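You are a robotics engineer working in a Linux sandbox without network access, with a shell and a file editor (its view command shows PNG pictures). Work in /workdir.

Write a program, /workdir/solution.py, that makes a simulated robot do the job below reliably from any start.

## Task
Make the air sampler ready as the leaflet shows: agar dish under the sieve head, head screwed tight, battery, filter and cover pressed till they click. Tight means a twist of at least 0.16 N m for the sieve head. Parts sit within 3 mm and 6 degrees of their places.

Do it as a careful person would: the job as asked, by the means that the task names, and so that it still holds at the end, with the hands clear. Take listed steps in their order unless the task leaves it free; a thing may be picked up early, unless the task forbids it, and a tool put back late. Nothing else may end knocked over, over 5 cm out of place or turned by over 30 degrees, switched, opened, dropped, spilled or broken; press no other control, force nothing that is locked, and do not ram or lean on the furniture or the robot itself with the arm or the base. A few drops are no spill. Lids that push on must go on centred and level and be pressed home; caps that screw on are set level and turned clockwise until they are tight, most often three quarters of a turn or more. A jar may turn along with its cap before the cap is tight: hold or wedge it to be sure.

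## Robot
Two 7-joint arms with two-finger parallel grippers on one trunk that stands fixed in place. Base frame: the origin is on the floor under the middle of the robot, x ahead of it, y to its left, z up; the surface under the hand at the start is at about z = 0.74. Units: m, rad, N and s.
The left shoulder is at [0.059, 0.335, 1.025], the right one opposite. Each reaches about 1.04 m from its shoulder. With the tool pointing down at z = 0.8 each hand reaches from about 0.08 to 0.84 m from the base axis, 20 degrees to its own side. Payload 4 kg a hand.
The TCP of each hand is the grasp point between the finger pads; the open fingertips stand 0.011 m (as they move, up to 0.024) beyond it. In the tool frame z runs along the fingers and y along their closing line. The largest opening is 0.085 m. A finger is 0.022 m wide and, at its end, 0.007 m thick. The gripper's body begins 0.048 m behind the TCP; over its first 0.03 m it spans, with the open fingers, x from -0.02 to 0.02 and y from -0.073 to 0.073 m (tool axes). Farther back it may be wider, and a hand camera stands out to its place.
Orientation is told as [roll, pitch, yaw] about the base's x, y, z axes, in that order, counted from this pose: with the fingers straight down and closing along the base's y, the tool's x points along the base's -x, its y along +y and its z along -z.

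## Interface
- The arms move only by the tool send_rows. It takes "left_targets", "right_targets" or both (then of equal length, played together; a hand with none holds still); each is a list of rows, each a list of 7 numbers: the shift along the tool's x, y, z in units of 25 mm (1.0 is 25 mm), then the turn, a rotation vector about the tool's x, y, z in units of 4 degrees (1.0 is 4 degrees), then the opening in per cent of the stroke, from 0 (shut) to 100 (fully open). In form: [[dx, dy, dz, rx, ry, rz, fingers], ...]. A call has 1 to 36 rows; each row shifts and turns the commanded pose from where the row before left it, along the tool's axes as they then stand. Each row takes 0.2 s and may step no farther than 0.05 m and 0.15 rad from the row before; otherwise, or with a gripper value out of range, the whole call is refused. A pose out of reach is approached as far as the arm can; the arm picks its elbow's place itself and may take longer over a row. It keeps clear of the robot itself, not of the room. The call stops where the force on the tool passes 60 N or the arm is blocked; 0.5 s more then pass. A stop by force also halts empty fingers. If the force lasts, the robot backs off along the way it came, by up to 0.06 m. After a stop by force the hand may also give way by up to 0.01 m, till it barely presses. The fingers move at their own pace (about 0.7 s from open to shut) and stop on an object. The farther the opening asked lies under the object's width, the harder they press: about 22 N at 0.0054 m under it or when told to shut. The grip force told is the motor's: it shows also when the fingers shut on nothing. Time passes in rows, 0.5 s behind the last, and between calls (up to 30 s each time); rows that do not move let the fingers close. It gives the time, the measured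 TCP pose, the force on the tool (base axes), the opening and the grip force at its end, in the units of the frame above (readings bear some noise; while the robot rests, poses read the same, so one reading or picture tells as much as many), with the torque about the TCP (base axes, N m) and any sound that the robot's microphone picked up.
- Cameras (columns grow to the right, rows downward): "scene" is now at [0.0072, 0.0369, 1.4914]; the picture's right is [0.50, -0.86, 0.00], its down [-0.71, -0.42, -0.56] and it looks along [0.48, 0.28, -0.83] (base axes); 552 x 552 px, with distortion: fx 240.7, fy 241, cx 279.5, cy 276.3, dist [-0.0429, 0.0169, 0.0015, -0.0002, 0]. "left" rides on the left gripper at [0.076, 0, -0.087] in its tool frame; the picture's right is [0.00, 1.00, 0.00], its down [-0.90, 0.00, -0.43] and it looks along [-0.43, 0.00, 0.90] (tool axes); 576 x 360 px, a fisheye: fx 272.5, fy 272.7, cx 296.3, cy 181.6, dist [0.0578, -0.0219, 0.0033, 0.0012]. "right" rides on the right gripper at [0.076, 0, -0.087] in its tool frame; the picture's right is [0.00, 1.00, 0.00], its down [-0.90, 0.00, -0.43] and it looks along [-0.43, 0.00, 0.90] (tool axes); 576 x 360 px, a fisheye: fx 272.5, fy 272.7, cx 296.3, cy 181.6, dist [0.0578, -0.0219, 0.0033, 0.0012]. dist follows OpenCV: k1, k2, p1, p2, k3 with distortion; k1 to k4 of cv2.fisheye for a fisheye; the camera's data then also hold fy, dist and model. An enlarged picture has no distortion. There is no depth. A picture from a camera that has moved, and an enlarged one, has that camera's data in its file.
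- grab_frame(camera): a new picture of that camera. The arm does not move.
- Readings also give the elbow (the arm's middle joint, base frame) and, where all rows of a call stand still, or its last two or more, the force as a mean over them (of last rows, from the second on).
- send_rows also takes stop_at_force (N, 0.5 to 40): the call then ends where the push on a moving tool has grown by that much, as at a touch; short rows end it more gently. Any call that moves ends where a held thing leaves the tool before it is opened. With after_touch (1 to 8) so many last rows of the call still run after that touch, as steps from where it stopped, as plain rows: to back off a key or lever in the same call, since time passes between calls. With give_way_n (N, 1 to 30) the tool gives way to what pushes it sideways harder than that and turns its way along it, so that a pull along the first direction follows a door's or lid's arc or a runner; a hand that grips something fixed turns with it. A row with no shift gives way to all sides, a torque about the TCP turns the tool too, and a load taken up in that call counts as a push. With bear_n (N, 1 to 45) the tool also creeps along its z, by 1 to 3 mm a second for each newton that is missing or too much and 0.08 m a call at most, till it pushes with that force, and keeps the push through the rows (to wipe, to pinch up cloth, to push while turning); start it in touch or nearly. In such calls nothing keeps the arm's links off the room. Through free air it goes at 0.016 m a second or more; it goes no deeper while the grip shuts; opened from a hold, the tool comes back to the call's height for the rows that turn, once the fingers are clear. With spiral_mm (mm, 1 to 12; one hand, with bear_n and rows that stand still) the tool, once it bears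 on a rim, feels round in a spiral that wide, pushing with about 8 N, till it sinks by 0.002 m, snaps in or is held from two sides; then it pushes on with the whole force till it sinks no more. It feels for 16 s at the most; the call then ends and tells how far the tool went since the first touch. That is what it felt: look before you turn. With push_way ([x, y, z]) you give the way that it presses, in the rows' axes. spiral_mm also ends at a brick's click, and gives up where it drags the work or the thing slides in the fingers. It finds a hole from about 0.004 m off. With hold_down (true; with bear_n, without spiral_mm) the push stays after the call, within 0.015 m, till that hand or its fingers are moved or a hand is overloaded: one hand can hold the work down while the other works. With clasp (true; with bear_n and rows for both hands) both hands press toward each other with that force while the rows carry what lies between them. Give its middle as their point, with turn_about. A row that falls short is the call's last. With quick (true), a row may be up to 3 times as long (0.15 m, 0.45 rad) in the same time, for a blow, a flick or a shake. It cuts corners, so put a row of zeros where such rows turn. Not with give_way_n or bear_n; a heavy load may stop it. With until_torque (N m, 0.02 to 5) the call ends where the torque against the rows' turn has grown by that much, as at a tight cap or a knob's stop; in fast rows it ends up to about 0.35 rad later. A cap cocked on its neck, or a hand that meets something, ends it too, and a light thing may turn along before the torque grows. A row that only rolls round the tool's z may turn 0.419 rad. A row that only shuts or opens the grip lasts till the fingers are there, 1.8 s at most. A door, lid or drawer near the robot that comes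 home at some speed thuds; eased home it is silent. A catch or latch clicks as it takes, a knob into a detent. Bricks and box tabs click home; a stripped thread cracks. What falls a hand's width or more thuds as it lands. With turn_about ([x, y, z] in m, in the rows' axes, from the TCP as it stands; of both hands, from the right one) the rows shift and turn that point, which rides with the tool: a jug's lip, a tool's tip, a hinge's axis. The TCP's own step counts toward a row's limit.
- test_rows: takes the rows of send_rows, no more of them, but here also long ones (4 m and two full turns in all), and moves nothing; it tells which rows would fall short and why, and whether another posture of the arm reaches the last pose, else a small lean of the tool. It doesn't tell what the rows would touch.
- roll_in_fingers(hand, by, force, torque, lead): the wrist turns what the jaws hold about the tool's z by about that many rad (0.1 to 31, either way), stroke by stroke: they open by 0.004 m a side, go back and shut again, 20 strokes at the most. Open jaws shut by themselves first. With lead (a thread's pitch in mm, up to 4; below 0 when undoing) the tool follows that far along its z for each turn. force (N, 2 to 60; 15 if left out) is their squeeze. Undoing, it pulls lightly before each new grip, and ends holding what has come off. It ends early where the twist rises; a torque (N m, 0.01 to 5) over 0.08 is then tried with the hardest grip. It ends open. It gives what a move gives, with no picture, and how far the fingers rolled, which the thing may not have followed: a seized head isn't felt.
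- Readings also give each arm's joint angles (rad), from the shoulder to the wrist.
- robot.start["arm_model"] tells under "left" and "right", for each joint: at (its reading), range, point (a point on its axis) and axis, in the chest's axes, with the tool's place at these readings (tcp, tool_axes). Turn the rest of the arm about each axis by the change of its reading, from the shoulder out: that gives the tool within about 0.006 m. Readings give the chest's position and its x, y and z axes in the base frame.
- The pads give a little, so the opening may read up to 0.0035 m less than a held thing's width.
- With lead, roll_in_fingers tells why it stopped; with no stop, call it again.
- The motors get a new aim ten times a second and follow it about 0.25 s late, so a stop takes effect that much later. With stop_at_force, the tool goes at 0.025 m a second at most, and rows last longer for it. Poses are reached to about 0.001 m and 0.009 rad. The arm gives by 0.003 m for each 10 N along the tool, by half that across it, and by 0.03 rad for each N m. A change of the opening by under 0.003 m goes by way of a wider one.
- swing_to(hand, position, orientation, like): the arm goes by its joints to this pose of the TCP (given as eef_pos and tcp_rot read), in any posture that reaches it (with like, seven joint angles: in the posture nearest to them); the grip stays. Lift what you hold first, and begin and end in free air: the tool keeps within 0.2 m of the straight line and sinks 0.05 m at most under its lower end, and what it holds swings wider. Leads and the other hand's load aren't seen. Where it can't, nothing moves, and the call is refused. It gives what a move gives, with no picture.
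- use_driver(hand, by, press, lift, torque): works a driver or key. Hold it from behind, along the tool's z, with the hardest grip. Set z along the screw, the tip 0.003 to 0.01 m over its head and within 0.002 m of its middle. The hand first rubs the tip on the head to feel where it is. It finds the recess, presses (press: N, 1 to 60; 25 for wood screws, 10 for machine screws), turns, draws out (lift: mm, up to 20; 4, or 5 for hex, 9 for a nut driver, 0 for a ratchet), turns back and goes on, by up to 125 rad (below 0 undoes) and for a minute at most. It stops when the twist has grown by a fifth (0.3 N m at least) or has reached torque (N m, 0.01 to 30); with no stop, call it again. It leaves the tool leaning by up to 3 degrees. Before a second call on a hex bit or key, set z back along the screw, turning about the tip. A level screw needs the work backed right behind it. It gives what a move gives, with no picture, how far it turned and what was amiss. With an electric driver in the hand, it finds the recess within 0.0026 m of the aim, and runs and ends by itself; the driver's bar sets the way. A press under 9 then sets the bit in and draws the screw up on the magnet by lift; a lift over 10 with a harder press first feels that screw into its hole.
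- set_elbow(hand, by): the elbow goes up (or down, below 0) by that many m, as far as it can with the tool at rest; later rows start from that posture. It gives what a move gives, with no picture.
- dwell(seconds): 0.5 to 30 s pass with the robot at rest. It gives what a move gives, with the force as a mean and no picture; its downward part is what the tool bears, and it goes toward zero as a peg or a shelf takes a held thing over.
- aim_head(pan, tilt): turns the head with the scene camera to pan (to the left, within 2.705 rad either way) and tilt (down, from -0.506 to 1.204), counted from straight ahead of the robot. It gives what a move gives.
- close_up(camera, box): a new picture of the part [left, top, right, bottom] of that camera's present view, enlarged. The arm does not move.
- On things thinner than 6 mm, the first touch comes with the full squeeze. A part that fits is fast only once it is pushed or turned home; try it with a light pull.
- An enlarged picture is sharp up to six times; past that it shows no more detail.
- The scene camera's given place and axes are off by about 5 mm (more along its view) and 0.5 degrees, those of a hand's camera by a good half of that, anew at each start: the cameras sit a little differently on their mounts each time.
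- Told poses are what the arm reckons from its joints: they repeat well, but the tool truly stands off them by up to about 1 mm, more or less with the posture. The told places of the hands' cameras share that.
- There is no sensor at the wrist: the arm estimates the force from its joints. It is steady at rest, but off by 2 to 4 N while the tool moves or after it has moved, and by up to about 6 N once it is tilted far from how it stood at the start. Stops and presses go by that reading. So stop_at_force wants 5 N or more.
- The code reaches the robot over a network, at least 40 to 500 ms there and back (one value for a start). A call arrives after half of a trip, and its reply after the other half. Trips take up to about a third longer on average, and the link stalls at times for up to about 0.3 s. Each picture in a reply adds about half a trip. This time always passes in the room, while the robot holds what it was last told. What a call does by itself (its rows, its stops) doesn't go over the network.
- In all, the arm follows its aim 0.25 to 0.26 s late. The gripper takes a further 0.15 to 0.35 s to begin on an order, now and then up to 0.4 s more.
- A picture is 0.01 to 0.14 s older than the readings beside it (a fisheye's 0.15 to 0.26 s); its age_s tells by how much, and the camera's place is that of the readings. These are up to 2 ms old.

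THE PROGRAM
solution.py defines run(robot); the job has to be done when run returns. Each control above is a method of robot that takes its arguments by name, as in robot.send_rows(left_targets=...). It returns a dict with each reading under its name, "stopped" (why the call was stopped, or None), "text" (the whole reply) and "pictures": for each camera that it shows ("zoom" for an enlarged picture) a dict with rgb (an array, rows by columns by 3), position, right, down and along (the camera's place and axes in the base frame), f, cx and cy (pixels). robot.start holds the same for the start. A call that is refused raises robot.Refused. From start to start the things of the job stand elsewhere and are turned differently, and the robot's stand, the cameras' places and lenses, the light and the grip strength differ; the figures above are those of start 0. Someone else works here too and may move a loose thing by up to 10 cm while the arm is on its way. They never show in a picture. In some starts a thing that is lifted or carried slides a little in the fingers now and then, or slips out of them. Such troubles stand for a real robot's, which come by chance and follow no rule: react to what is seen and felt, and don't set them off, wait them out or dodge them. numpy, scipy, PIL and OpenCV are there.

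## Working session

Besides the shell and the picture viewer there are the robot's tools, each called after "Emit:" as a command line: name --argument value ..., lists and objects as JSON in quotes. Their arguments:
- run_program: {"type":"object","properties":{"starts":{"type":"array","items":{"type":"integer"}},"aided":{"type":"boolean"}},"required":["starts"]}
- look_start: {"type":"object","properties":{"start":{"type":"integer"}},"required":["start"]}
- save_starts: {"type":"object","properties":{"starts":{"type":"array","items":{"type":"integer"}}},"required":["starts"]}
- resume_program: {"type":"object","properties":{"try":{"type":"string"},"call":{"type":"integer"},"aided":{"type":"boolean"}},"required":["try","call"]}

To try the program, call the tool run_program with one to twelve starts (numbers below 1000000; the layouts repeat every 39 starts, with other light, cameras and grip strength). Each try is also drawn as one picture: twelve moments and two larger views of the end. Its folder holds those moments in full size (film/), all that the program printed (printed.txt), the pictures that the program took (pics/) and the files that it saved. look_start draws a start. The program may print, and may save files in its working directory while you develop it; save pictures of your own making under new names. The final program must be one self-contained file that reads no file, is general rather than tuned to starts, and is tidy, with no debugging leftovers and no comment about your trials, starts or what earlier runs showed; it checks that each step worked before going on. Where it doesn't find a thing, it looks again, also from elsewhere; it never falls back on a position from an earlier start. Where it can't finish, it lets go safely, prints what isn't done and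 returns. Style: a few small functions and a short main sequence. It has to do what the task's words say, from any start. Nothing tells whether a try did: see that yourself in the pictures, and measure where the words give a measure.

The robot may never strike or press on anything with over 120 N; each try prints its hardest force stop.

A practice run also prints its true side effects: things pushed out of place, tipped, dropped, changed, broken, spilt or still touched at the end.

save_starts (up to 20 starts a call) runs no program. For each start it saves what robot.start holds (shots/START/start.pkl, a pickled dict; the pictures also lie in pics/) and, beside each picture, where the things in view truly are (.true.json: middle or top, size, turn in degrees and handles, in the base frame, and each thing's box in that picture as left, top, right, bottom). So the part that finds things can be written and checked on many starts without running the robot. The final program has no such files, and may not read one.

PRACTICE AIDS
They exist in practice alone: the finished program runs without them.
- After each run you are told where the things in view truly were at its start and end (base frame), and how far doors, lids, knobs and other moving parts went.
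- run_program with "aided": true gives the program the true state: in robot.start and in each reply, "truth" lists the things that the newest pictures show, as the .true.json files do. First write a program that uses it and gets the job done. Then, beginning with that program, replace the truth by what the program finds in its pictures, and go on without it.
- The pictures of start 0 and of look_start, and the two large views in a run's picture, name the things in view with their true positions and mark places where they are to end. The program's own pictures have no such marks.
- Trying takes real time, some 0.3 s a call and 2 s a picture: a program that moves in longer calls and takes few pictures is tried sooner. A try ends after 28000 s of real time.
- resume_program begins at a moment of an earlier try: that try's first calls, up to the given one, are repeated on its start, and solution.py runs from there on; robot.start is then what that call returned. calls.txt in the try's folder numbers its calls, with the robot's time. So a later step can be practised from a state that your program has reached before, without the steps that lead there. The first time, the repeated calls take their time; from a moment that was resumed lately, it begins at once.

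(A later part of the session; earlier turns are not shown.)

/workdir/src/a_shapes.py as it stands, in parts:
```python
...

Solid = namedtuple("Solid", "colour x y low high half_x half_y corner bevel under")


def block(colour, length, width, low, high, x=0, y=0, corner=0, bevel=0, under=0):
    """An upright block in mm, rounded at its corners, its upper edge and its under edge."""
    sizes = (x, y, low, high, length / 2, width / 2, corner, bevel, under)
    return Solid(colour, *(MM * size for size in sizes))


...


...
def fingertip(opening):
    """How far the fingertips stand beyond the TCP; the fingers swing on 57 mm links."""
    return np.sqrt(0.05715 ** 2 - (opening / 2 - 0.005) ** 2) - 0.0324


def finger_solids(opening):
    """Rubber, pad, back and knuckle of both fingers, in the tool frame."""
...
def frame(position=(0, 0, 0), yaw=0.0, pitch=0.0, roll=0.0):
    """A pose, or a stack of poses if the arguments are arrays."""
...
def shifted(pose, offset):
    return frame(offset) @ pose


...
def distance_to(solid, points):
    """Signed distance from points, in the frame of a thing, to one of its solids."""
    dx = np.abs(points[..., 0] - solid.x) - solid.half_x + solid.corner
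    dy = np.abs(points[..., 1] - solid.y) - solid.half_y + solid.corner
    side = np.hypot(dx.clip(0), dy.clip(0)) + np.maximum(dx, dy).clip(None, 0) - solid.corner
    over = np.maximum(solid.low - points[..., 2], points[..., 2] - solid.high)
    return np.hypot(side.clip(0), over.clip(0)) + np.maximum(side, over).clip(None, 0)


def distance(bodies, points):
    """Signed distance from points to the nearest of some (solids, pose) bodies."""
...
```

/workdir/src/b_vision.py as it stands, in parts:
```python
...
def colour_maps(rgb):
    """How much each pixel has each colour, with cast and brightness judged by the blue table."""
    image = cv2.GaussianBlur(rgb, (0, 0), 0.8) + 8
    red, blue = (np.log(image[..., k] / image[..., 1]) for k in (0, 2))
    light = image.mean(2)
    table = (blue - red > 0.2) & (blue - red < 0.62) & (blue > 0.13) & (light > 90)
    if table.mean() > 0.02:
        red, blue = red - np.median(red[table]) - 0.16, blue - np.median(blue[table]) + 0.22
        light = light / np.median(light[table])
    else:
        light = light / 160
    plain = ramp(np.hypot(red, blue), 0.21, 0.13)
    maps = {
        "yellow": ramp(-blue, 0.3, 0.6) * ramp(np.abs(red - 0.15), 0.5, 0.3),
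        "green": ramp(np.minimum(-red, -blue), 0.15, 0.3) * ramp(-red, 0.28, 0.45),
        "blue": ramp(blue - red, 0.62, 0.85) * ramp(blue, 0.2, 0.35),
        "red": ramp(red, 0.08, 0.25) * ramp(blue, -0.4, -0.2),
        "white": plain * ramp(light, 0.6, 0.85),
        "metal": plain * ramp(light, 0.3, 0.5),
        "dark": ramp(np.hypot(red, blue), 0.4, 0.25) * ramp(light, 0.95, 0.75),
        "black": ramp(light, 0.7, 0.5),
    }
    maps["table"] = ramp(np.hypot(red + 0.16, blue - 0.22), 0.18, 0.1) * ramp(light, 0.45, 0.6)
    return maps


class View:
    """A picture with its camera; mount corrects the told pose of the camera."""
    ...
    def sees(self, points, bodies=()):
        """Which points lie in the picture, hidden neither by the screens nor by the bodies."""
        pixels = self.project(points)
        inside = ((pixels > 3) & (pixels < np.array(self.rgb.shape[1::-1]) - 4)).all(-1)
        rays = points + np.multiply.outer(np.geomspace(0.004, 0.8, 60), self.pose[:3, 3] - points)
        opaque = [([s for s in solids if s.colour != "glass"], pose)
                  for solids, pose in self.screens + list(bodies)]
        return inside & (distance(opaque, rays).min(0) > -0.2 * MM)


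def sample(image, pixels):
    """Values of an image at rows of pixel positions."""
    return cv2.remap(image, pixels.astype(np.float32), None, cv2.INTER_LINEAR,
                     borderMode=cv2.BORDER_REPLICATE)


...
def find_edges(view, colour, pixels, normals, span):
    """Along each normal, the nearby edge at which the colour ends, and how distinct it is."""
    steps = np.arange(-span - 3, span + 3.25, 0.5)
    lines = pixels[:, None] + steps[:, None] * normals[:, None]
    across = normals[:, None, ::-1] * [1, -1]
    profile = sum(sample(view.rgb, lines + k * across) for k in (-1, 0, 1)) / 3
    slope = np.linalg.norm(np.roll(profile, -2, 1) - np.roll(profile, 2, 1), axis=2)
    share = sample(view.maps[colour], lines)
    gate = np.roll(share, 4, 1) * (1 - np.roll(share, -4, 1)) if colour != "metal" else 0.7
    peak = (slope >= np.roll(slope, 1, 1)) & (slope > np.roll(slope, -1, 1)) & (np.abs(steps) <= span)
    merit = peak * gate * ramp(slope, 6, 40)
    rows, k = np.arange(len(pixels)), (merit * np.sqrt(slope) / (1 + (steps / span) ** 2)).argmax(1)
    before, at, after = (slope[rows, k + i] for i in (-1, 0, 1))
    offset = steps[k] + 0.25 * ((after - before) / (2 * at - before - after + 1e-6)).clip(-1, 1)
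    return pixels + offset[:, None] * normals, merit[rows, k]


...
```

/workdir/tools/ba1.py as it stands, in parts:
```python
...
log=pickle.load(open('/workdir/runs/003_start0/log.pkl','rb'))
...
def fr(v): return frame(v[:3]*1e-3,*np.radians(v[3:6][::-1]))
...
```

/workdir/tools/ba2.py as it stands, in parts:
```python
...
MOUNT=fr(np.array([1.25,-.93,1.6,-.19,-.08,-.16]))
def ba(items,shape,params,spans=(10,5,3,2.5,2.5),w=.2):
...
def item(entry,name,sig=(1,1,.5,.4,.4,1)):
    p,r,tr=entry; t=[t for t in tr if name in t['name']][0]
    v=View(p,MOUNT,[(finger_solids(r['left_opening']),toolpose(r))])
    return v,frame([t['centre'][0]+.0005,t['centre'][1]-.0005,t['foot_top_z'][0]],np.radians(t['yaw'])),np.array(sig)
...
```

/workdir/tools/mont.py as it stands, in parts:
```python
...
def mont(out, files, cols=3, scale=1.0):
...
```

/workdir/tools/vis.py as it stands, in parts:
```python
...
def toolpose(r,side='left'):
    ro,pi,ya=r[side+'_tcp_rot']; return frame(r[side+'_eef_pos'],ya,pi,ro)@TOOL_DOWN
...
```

View /workdir/tmp/a.png

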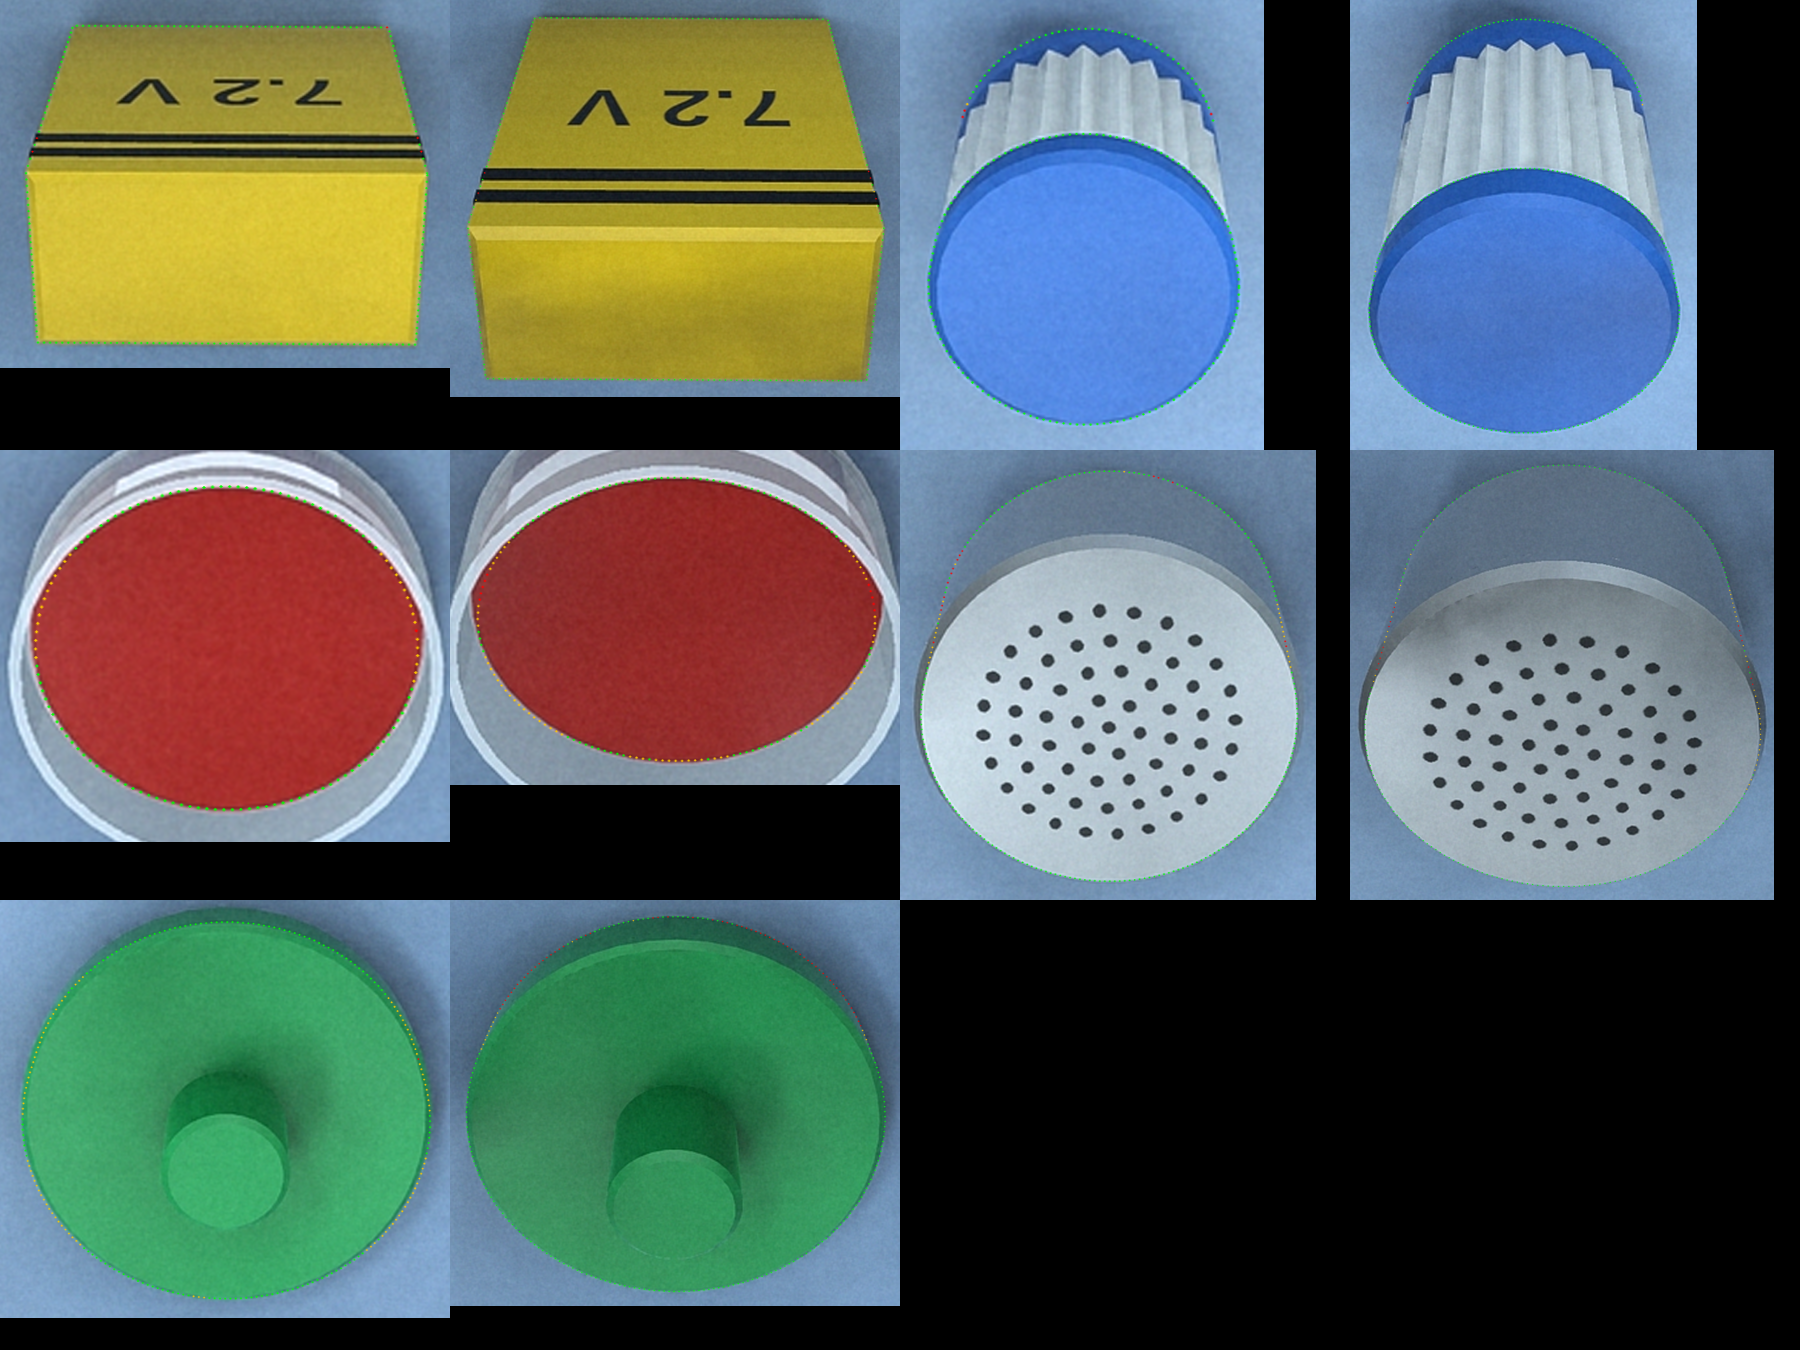

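```bash
cd /workdir; python3 - <<'EOF'
s=open('src/a_shapes.py').read()
s=s.replace('corner bevel under")','corner bevel under wall")').replace("corner=0, bevel=0, under=0):","corner=0, bevel=0, under=0, wall=np.inf):").replace("corner, bevel, under)","corner, bevel, under, wall)")
s=s.replace("""def disc(colour, diameter, low, high, x=0, bevel=0, under=0):
    return block(colour, diameter, diameter, low, high, x, 0, diameter / 2, bevel, under)""","""def disc(colour, diameter, low, high, **details):
    return block(colour, diameter, diameter, low, high, corner=diameter / 2, **details)""")
s=s.replace("    over = np.maximum(solid.low","    side = np.maximum(side, -side - solid.wall)\n    over = np.maximum(solid.low")
open('src/a_shapes.py','w').write(s)
s=open('src/b_vision.py').read()
s=s.replace('''        opaque = [([s for s in solids if s.colour != "glass"], pose)
                  for solids, pose in self.screens + list(bodies)]
        return inside & (distance(opaque, rays)''','''        return inside & (distance(self.screens + list(bodies), rays)''')
s=s.replace('''    return maps

''','''    maps["rim"] = cv2.GaussianBlur(light, (0, 0), 1.0) / cv2.GaussianBlur(light, (0, 0), 2.5) - 1
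    maps["holes"] = -maps["rim"]
    return maps

''')
s=s.replace('''    share = sample(view.maps[colour], lines)
    gate = np.roll(share, 4, 1) * (1 - np.roll(share, -4, 1)) if colour != "metal" else 0.7
''','''    share = sample(view.maps[colour], lines)
    gate = np.roll(share, 4, 1) * (1 - np.roll(share, -4, 1))
    if colour == "metal":
        gate = 0.7
    elif colour in ("rim", "holes"):
        gate, slope = 1.0, 300 * share.clip(0)
''')
open('src/b_vision.py','w').write(s)
EOF
cat > tools/ba3.py <<'EOF'
from ba2 import *
l3=pickle.load(open('/workdir/runs/003_start0/log.pkl','rb'))
l4=pickle.load(open('/workdir/runs/004_start0/log.pkl','rb')); l5=pickle.load(open('/workdir/runs/005_start0/log.pkl','rb'))
ims=[]
ims+=ba([item(l5[i],'dish') for i in(0,1,2,3,4,6)],lambda d,z,D,h:[disc('red',d,z-.1,z),disc(None,38,0,h-.1,wall=1),disc('rim',D,h-.01,h)],dict(d=36,z=7,D=37,h=15))[1:5]
ims+=ba([item(l5[i],'head') for i in(7,8,9,10,22)],lambda d,h,r:[disc(None,54.6,0,h-1),disc('metal',d,h-.01,h),disc('holes',r,h-.01,h)],dict(d=52.6,h=32,r=35.5))[::2]
ims+=ba([item(l5[i],'cover') for i in(-6,-5,-4,-3)],lambda d,h,bev:[disc('green',d,0,h,bevel=bev),disc(None,18,h,27)],dict(d=62,h=9.5,bev=1.5))[1:2]
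def fingers(w,wid,dy,dz,th,r):
    tip=fingertip(w)*1e3+dz; half=w*500+dy
    return [block(c,wd,o-i,tip-b,tip-f,y=s*(half+(i+o)/2)) for c,wd,i,o,b,f in [('black',wid,0,th,37.5,0),(None,16,th-.5,15,45,6),(None,38,2,34,100,40)] for s in(-1,1)]
it=lambda e:(View(e[0],MOUNT),toolpose(e[1]),np.array([.3,.3,.3,.1,.1,.1]),e[1]['left_opening'])
ims+=ba([it(l3[i]) for i in(0,4,6,7,9,13,14)],fingers,dict(wid=22,dy=0,dz=0,th=7.5,r=1))[::2]
mont('/workdir/tmp/a.png',ims,4)
for e in l3[:12]:
    if e is not l3[3]: print(six(inv(toolpose(e[1]))@View(e[0]).told),e[1]['left_opening'])
EOF
cd tools; time python3 ba3.py
```

```text
0.117 {'d': 35.84, 'z': 6.33, 'D': 36.79, 'h': 15.33}
[[ 0.07  0.26  0.04 -0.01 -0.15  0.01]
 [ 0.06  0.07 -0.    0.13 -0.23  0.  ]
 [-0.52 -0.04 -0.37  0.14 -0.46  0.02]
 [-0.75 -0.29  0.06  0.01 -0.1   0.01]
 [-0.22 -0.16 -0.42  0.42 -0.35  0.03]
 [ 0.   -0.81  0.22 -3.18  1.39 -0.03]]
0.109 {'d': 52.22, 'h': 32.38, 'r': 35.26}
[[ 0.15 -0.4   0.03 -0.1   0.05 -0.04]
 [ 0.28 -0.3  -0.15 -0.05  0.17 -0.04]
 [ 0.11 -0.21  0.41  0.21  0.23  0.  ]
 [-0.16  0.84  0.05  0.61  0.4   0.02]
 [ 0.17  0.32 -0.24 -0.06 -0.   -0.  ]]
0.154 {'d': 59.27, 'h': 10.98, 'bev': -0.8}
[[ 1.37 -0.35 -0.03 -0.28  0.    0.  ]
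 [ 0.83 -0.81 -0.   -0.03  0.02 -0.  ]
 [ 0.95 -0.75 -0.29 -0.44  0.02 -0.01]
 [ 1.25 -0.05 -0.01 -0.06  0.01  0.01]]
0.134 {'wid': 19.31, 'dy': -0.1, 'dz': 0.43, 'th': 12.39, 'r': 1.0}
[[-1.64 -1.17  0.03 -0.   -0.    0.01]
 [-1.34 -0.02  0.13  0.04  0.01 -0.01]
 [-1.56 -0.21 -0.13  0.01  0.   -0.01]
 [-0.82 -0.33  0.03  0.03  0.01 -0.07]
 [-1.13 -0.37  0.46 -0.05  0.    0.02]
 [-0.7  -0.48 -0.9   0.05  0.    0.  ]
 [-0.58 -0.49 -0.85  0.07 -0.   -0.02]]
[ 76.2   -1.   -86.9  -19.99 -20.15  88.36] 0.0853
[ 76.3   -0.8  -86.9  -20.01 -20.12  88.34] 0.0853
[ 76.3   -0.9  -86.9  -20.02 -20.11  88.32] 0.0853
[ 76.23   0.35 -87.05 -19.77 -20.09  88.38] 0.0853
[ 76.54  -0.22 -86.45 -19.93 -19.89  88.36] 0.0853
[ 76.21  -0.48 -87.19 -20.05 -19.99  88.23] 0.0853
[ 76.71  -0.53 -87.23 -19.88 -19.9   88.21] 0.0853
[ 76.73  -0.44 -86.82 -19.93 -20.03  88.34] 0.0853
[ 76.63  -0.33 -86.57 -20.03 -20.04  88.39] 0.0853
[ 76.16  -0.35 -86.79 -19.95 -19.98  88.28] 0.0853
[ 76.73   0.09 -87.07 -19.92 -20.04  88.34] 0.0853
real	0m31.453s
user	0m43.113s
sys	0m0.415s
```

View /workdir/tmp/a.png

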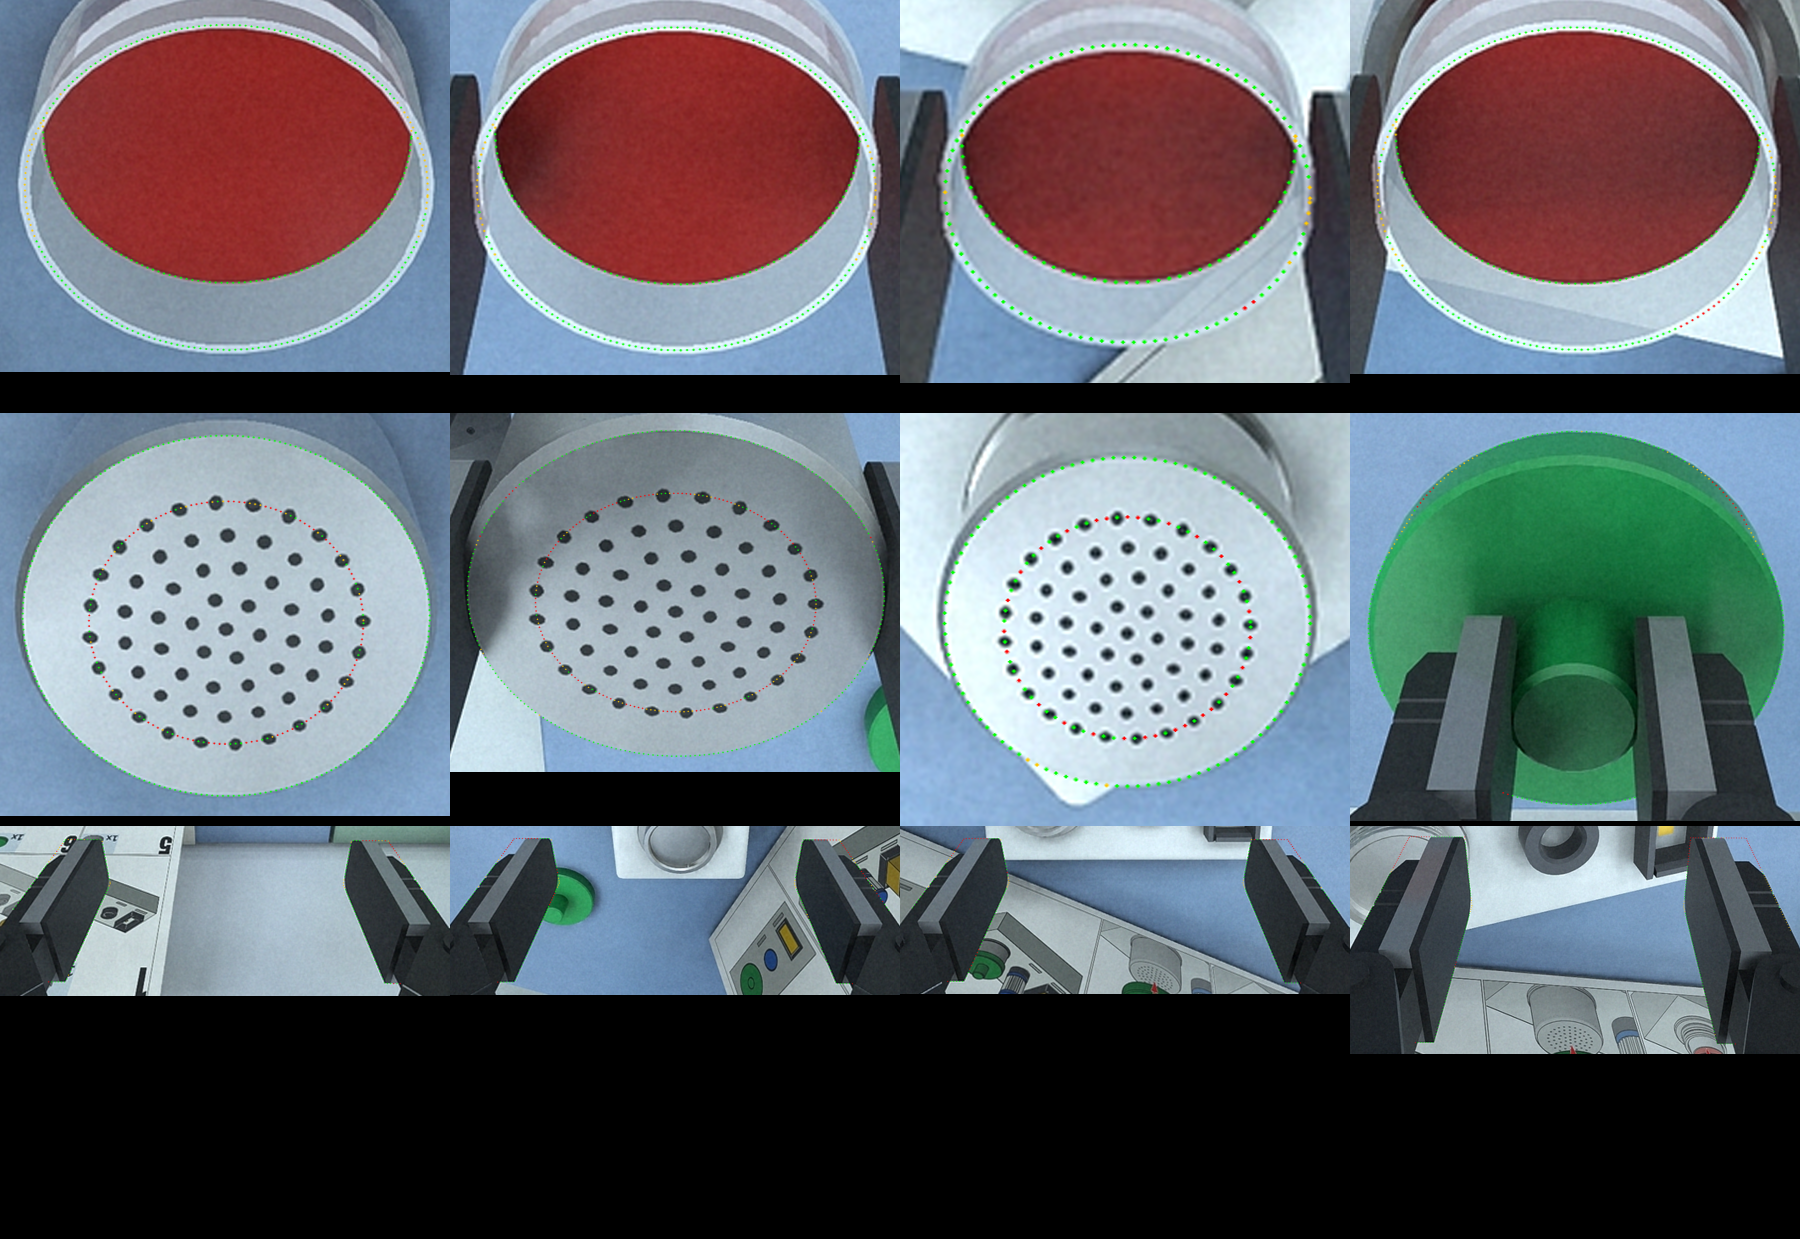

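```bash
cd /workdir/tools; cat > ba4.py <<'EOF'
from ba2 import *
l3=pickle.load(open('/workdir/runs/003_start0/log.pkl','rb'))
l5=pickle.load(open('/workdir/runs/005_start0/log.pkl','rb'))
st=pickle.load(open('/workdir/shots/0/start.pkl','rb')); am=st['arm_model']['left']
def fk(q):
    T=np.eye(4)
    for a,p,d in zip(am['axis'],am['point'],np.array(q)-am['at']):
        M=np.eye(4); M[:3,:3]=Rotation.from_rotvec(np.array(a)/np.linalg.norm(a)*d).as_matrix(); M[:3,3]=p-M[:3,:3]@p; T=T@M
    M=np.eye(4); M[:3,:3]=np.transpose(am['tool_axes']); M[:3,3]=am['tcp']; return shifted(T@M,[0,0,1.025])
A=np.array([np.r_[six(inv(View(e[0]).told)@toolpose(e[1])),six(inv(fk(e[1]['left_joint angles']))@toolpose(e[1])),six(inv(fk(e[1]['left_joint angles']))@View(e[0]).told)] for e in l3[4:12]+l5[:13]+l5[-7:]])
print(A.mean(0)); print(A.std(0)); print((A-A.mean(0))[:8])
ims=[cv2.resize(e[0]['rgb'][y:y+h,x:x+h,::-1],(700,700),interpolation=cv2.INTER_CUBIC) for e,x,y,h in[(l5[-5],130,130,300),(l5[-3],130,100,300)]]
mont('/workdir/tmp/a.png',ims,2)
EOF
python3 ba4.py
```

```text
[  0.1   31.28 111.25  20.06  19.99 -88.36   0.04   0.07   0.17  -0.01  -0.     0.02  76.22  -0.11 -86.72 -20.07 -19.99  88.38]
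[0.24 0.37 0.26 0.13 0.06 0.12 0.39 0.34 0.19 0.05 0.04 0.08 0.47 0.36 0.3  0.13 0.07 0.1 ]
[[-0.11  0.21  0.09 -0.28  0.1  -0.03  0.23 -0.65  0.01  0.05 -0.05  0.05  0.36  0.05 -0.07  0.29 -0.19  0.06]
 [ 0.04  0.8  -0.33 -0.13 -0.1  -0.   -0.11 -0.17 -0.37  0.07 -0.04 -0.05  0.3  -0.16  0.12  0.15  0.03 -0.06]
 [ 0.18 -0.1   0.29 -0.01  0.    0.12 -0.23 -0.22 -0.16 -0.03 -0.01  0.01 -0.18 -0.54 -0.44 -0.02  0.01 -0.11]
 [ 0.26  0.66  0.45 -0.18 -0.1   0.15  0.77 -0.03  0.1   0.    0.06  0.07  1.21 -0.27 -0.32  0.23  0.13 -0.07]
 [ 0.42  0.64  0.15 -0.12  0.04  0.02  0.2   0.56  0.2  -0.09  0.02 -0.07  0.72  0.09  0.24  0.06  0.06 -0.06]
 [ 0.26  0.52 -0.1  -0.03  0.05 -0.04 -0.05  0.2   0.07 -0.06 -0.03 -0.02  0.45 -0.04  0.44 -0.05 -0.03  0.03]
 [ 0.19  0.16 -0.13 -0.11 -0.01  0.08  0.54  0.18  0.05  0.07  0.08  0.14  0.4   0.32  0.04  0.24 -0.01  0.05]
 [-0.08  0.53  0.36 -0.14  0.05  0.02 -0.03  0.05 -0.02 -0.02 -0.02  0.07  0.56  0.38 -0.16  0.11 -0.07  0.05]]
```

View /workdir/tmp/a.png

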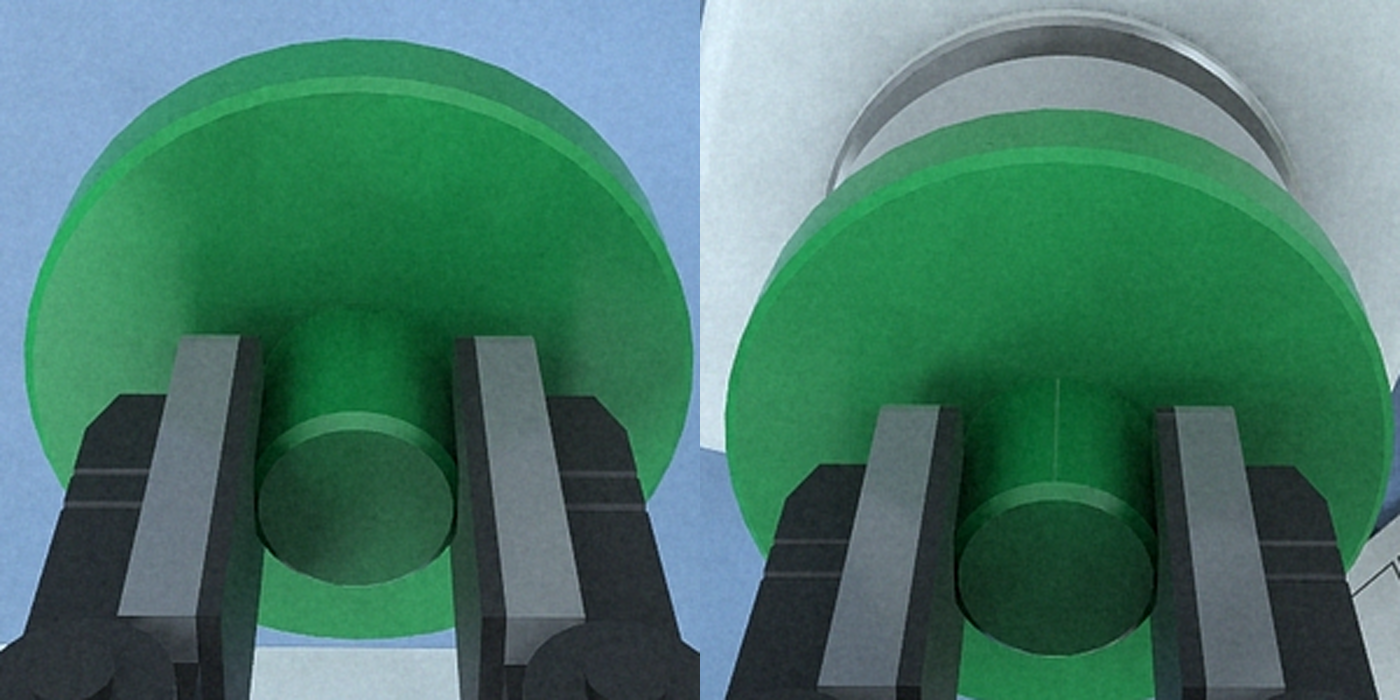

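```bash
cd /workdir/tools; cat > ba5.py <<'EOF'
from ba2 import *
l3=pickle.load(open('/workdir/runs/003_start0/log.pkl','rb'))
l5=pickle.load(open('/workdir/runs/005_start0/log.pkl','rb'))
S=SHAPES['sampler']; P0=frame([.4428,.3145,.74],np.radians(-65.8)); obs=[]
for e in l3[4:12]+[l5[i] for i in(3,6,10,22,-4,-1)]:
    v=View(e[0],MOUNT,[(finger_solids(e[1]['left_opening']),toolpose(e[1]))])
    P,q=fit(v,S[:3],P0,np.array([.003,.003,.003,.01,.01,.02])); obs.append((v.told,toolpose(e[1]),inv(v.pose)@P)); 
for src in(0,1):
    N=np.eye(4) if src==0 else inv(obs[0][1])@obs[0][0]
    f=lambda x:np.array([six(inv(P0@fr(np.r_[x[6:8],0,0,0,x[8]])@frame([0,0,.05]))@o[src]@N@fr(x[:6])@o[2]@frame([0,0,.05])) for o in obs])
    x=least_squares(lambda x:(f(x)*[1,1,1,2,2,2]).ravel(),np.zeros(9)).x; print(src,f(x).std(0),x)
M=N@fr(x[:6]); print(six(M)); np.save('M0.npy',M)
def V(e,scr=True):
    v=View(e[0],screens=[(finger_solids(e[1]['left_opening']),toolpose(e[1]))] if scr else []); v.pose=toolpose(e[1])@M; return v
def fingers(w,xf,xr,yi,yo,yr,dz,ln,lr):
    tip=fingertip(w)*1e3+dz; half=w*500
    o=[]
    for s in(-1,1):
        o+=[block('metal',.01,yo-yi,tip-ln,tip,x=xf,y=s*(half+(yi+yo)/2)),block('black',2,3,tip-lr,tip-6,x=xr+1,y=s*(half+yr+1.5))]
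    return o
it=lambda e:(V(e,False),toolpose(e[1]),np.array([.1,.1,.1,.05,.05,.05]),e[1]['left_opening'])
ims=ba([it(l3[i]) for i in(0,1,2,4,6,7,9)],fingers,dict(xf=11,xr=-11,yi=1.2,yo=7.5,yr=0,dz=0,ln=31,lr=37),spans=(6,5,3,2.5,2.5))[1:6:2]
ims+=ba([it(l3[i]) for i in(13,14)],fingers,dict(xf=11,xr=-11,yi=1.2,yo=7.5,yr=0,dz=0,ln=31,lr=37),spans=(6,5,3,2.5,2.5))[:1]
l4=pickle.load(open('/workdir/runs/004_start0/log.pkl','rb'))
def I(e,n): return (V(e),)+item(e,n)[1:]
ba([I(l5[i],'cover') for i in(-5,-4,-3)],lambda h,bev,un:[disc('green',61.6,0,h,bevel=bev,under=un),disc(None,18,h,27)],dict(h=11,bev=1.5,un=.5),spans=(8,5,3,2.5))
ims+=ba([I(l5[i],'cover') for i in(-5,-4,-3)],lambda d,h,bev,k,H:[disc('green',d,0,h,bevel=bev),disc(None,18,h,H-1),disc('metal',k,H-.01,H)],dict(d=61.6,h=11,bev=1.5,k=16,H=27),spans=(8,5,3,2.5))
ba([I(l4[i],'battery') for i in(0,1,2,3)],lambda a,b,h,bev,un:[block('yellow',a,b,0,h,bevel=bev,under=un)],dict(a=22,b=44,h=51,bev=1.6,un=1.6))
ba([I(l4[i],'filter') for i in(7,8,9,10)],lambda d1,d2,z1,z3,h,bev:[disc('blue',17,0,z1),disc('blue',d1,z1,15),disc(None,32.5,14.5,z3),disc('blue',d2,z3,h,bevel=bev)],dict(d1=32,d2=32,z1=11,z3=44.5,h=49,bev=1))
mont('/workdir/tmp/a.png',ims,4)
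EOF
python3 ba5.py
```

```text
0 [0.2  0.27 0.23 0.08 0.08 0.15] [ 1.09 -0.95  2.04 -0.15 -0.07 -0.22  0.15 -0.2   0.05]
1 [0.14 0.2  0.32 0.09 0.08 0.05] [ 0.63 -1.35  2.14 -0.26  0.18 -0.27 -0.4  -0.12  0.11]
[ 76.53   0.98 -84.54 -20.05 -20.19  88.05]
0.095 {'xf': 9.51, 'xr': -7.02, 'yi': 2.46, 'yo': 7.53, 'yr': -2.0, 'dz': -0.14, 'ln': 33.24, 'lr': 38.76}
[[ 0.    0.   -0.    0.01  0.   -0.  ]
 [ 0.53  0.24  1.09  0.05  0.01 -0.02]
 [-0.09 -0.11  0.1  -0.03  0.06 -0.36]
 [ 0.   -0.   -0.03  0.    0.   -0.  ]
 [-0.01  0.   -0.01  0.01  0.   -0.01]
 [ 0.   -0.01 -0.01  0.   -0.   -0.  ]
 [ 0.   -0.01 -0.    0.   -0.   -0.  ]]
0.059 {'xf': 11.0, 'xr': -10.68, 'yi': 1.57, 'yo': 6.57, 'yr': -0.06, 'dz': 0.09, 'ln': 32.79, 'lr': 37.11}
[[-0.08 -0.1  -0.01 -0.   -0.   -0.09]
 [ 0.08 -0.09  0.01  0.    0.   -0.09]]
0.098 {'h': 9.14, 'bev': -0.13, 'un': -0.0}
[[ 0.94 -0.17 -1.31  0.01 -0.04 -0.04]
 [-0.02 -0.39 -0.9  -0.13 -0.06  0.04]
 [ 0.8  -0.08 -0.38 -0.1  -0.05  0.03]]
0.105 {'d': 61.17, 'h': 9.29, 'bev': -0.17, 'k': 15.87, 'H': 27.23}
[[ 1.31 -0.39 -0.8   0.03 -0.14  0.12]
 [ 0.4  -0.64 -0.25 -0.71 -0.18  0.01]
 [ 1.15 -0.29  0.09 -0.17 -0.04 -0.01]]
0.085 {'a': 21.79, 'b': 44.19, 'h': 50.05, 'bev': 1.26, 'un': 0.6}
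[[ 0.03  0.32  0.2   0.01  0.27  0.14]
 [ 0.54  0.53  0.37  0.03  0.14  0.18]
 [ 0.87 -0.05 -0.42  0.18  0.82  0.05]
 [-0.08 -0.52 -0.13 -0.15  0.67  0.32]]
0.112 {'d1': 31.84, 'd2': 31.76, 'z1': 10.53, 'z3': 43.51, 'h': 47.77, 'bev': 0.25}
[[ 0.73  0.78 -0.05  0.03 -0.03 -0.  ]
 [ 0.68 -0.03  0.04 -0.06  0.01 -0.01]
 [ 0.34  0.11  0.78  0.26 -0.25 -0.08]
 [-0.32  0.45 -0.46  0.47 -0.19 -0.02]]
```

View /workdir/tmp/a.png

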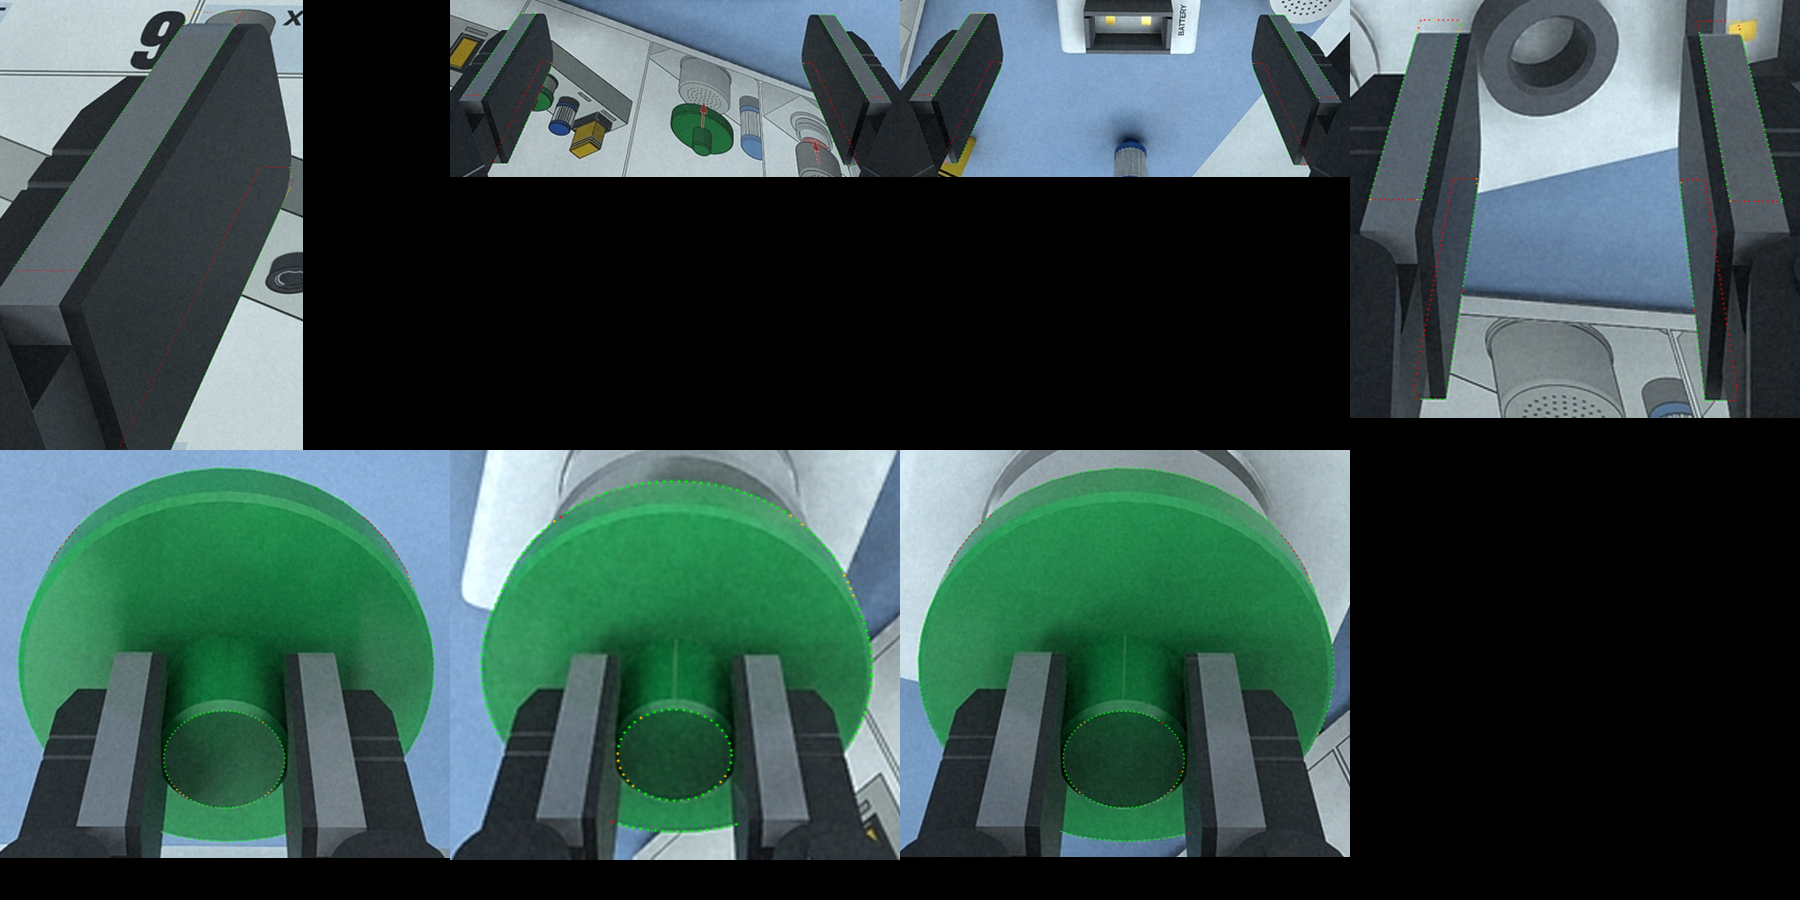

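```bash
cd /workdir/tools; cat > ba6.py <<'EOF'
from ba2 import *
l3=pickle.load(open('/workdir/runs/003_start0/log.pkl','rb')); M=np.load('M0.npy')
def V(e):
    v=View(e[0]); v.pose=toolpose(e[1])@M; return v
def fingers(w,xf,xr,yi,yo,dz,ln,yr=0):
    tip=fingertip(w)*1e3+dz; half=w*500
    o=[]
    for s in(-1,1):
        o+=[block('metal',.01,yo-yi,tip-ln,tip,x=xf,y=s*(half+(yi+yo)/2)),block('black',10,1.5,tip-ln,tip-6,x=xr+5,y=s*(half+yr+.75))]
    return o
it=lambda e:(V(e),toolpose(e[1]),np.array([.1,.1,.1,.05,.05,.05]),e[1]['left_opening'])
P=dict(xf=11,xr=-10.7,yi=1.5,yo=6.5,dz=-1.7,ln=37.5)
ims=ba([it(l3[i]) for i in(0,1,2,4,6,7,9)],fingers,P,spans=(5,3,2.5,2.5))[1:6:2]
ims+=ba([it(l3[i]) for i in(13,14)],fingers,P,spans=(5,3,2.5,2.5))[:1]
mont('/workdir/tmp/a.png',ims,4)
EOF
python3 ba6.py
```

```text
0.064 {'xf': 9.4, 'xr': -11.15, 'yi': 2.52, 'yo': 7.63, 'dz': -0.14, 'ln': 38.23}
[[-0.   -0.02  0.01 -0.    0.    0.  ]
 [ 0.19 -0.07 -0.01  0.04  0.01 -0.16]
 [-0.01 -0.03  0.14 -0.07  0.01 -0.03]
 [ 0.   -0.02 -0.01  0.    0.   -0.  ]
 [-0.02 -0.01  0.    0.    0.   -0.01]
 [-0.   -0.03 -0.01  0.    0.   -0.  ]
 [ 0.   -0.03  0.    0.    0.   -0.  ]]
0.075 {'xf': 10.61, 'xr': -10.93, 'yi': 1.7, 'yo': 6.74, 'dz': -2.2, 'ln': 35.55}
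[[-0.25 -0.11  0.1  -0.    0.   -0.11]
 [ 0.11 -0.1  -0.12 -0.    0.   -0.1 ]]
```

View /workdir/tmp/a.png

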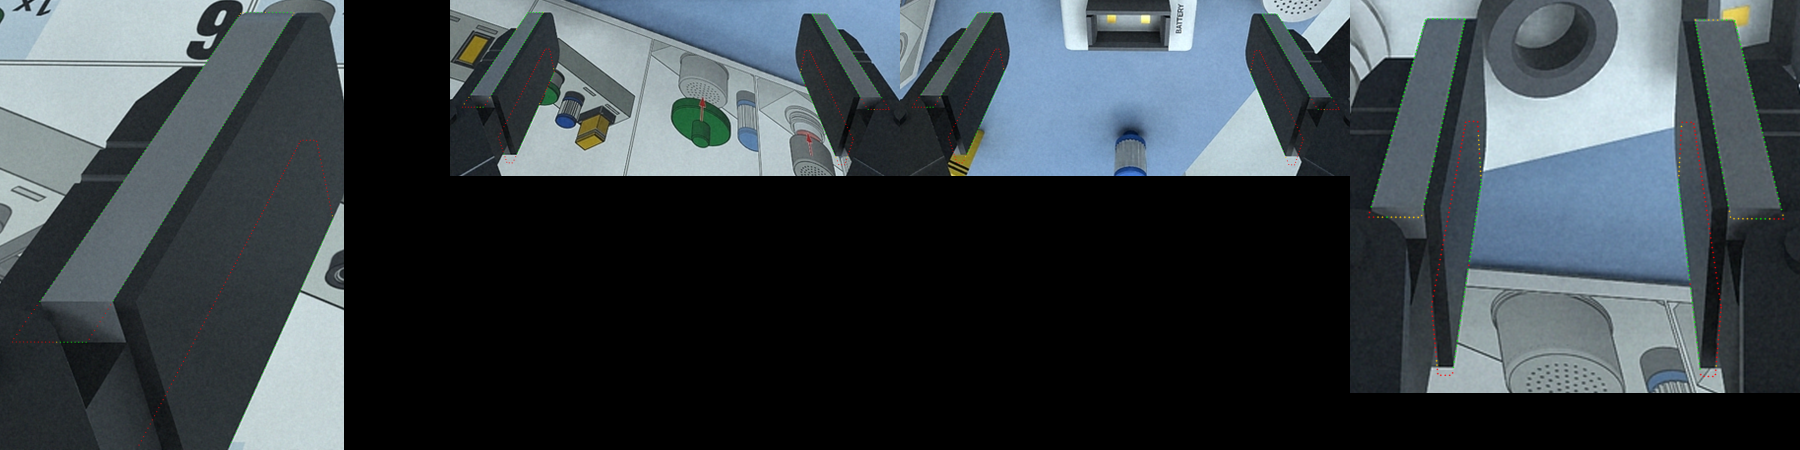

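```bash
cd /workdir/tools; sed -i 's/def fingers(w,xf,xr,yi,yo,dz,ln,yr=0)/def fingers(w,xr,yi,yo,dz,ln,lr,yr=0,xf=11)/; s/10,1.5,tip-ln,tip-6/10,1.5,tip-lr,tip-6/; s/^P=.*/P=dict(xr=-11,yi=1.55,yo=6.55,dz=-2.6,ln=34.5,lr=34.5)/' ba6.py; python3 ba6.py
```

```text
0.049 {'xr': -11.15, 'yi': 1.46, 'yo': 6.45, 'dz': -2.29, 'ln': 34.08, 'lr': 33.86}
[[-0.01 -0.01  0.    0.    0.   -0.  ]
 [ 0.03 -0.1   0.04  0.04  0.   -0.09]
 [ 0.01 -0.03 -0.09 -0.01  0.12 -0.  ]
 [-0.02 -0.01 -0.01  0.    0.   -0.  ]
 [-0.03 -0.    0.    0.   -0.   -0.01]
 [-0.02 -0.02 -0.    0.    0.   -0.01]
 [-0.02 -0.02  0.01  0.    0.   -0.01]]
0.055 {'xr': -10.86, 'yi': 1.59, 'yo': 6.6, 'dz': -2.84, 'ln': 33.94, 'lr': 33.96}
[[-0.19 -0.1   0.02 -0.   -0.   -0.09]
 [ 0.01 -0.1  -0.02 -0.    0.   -0.09]]
```

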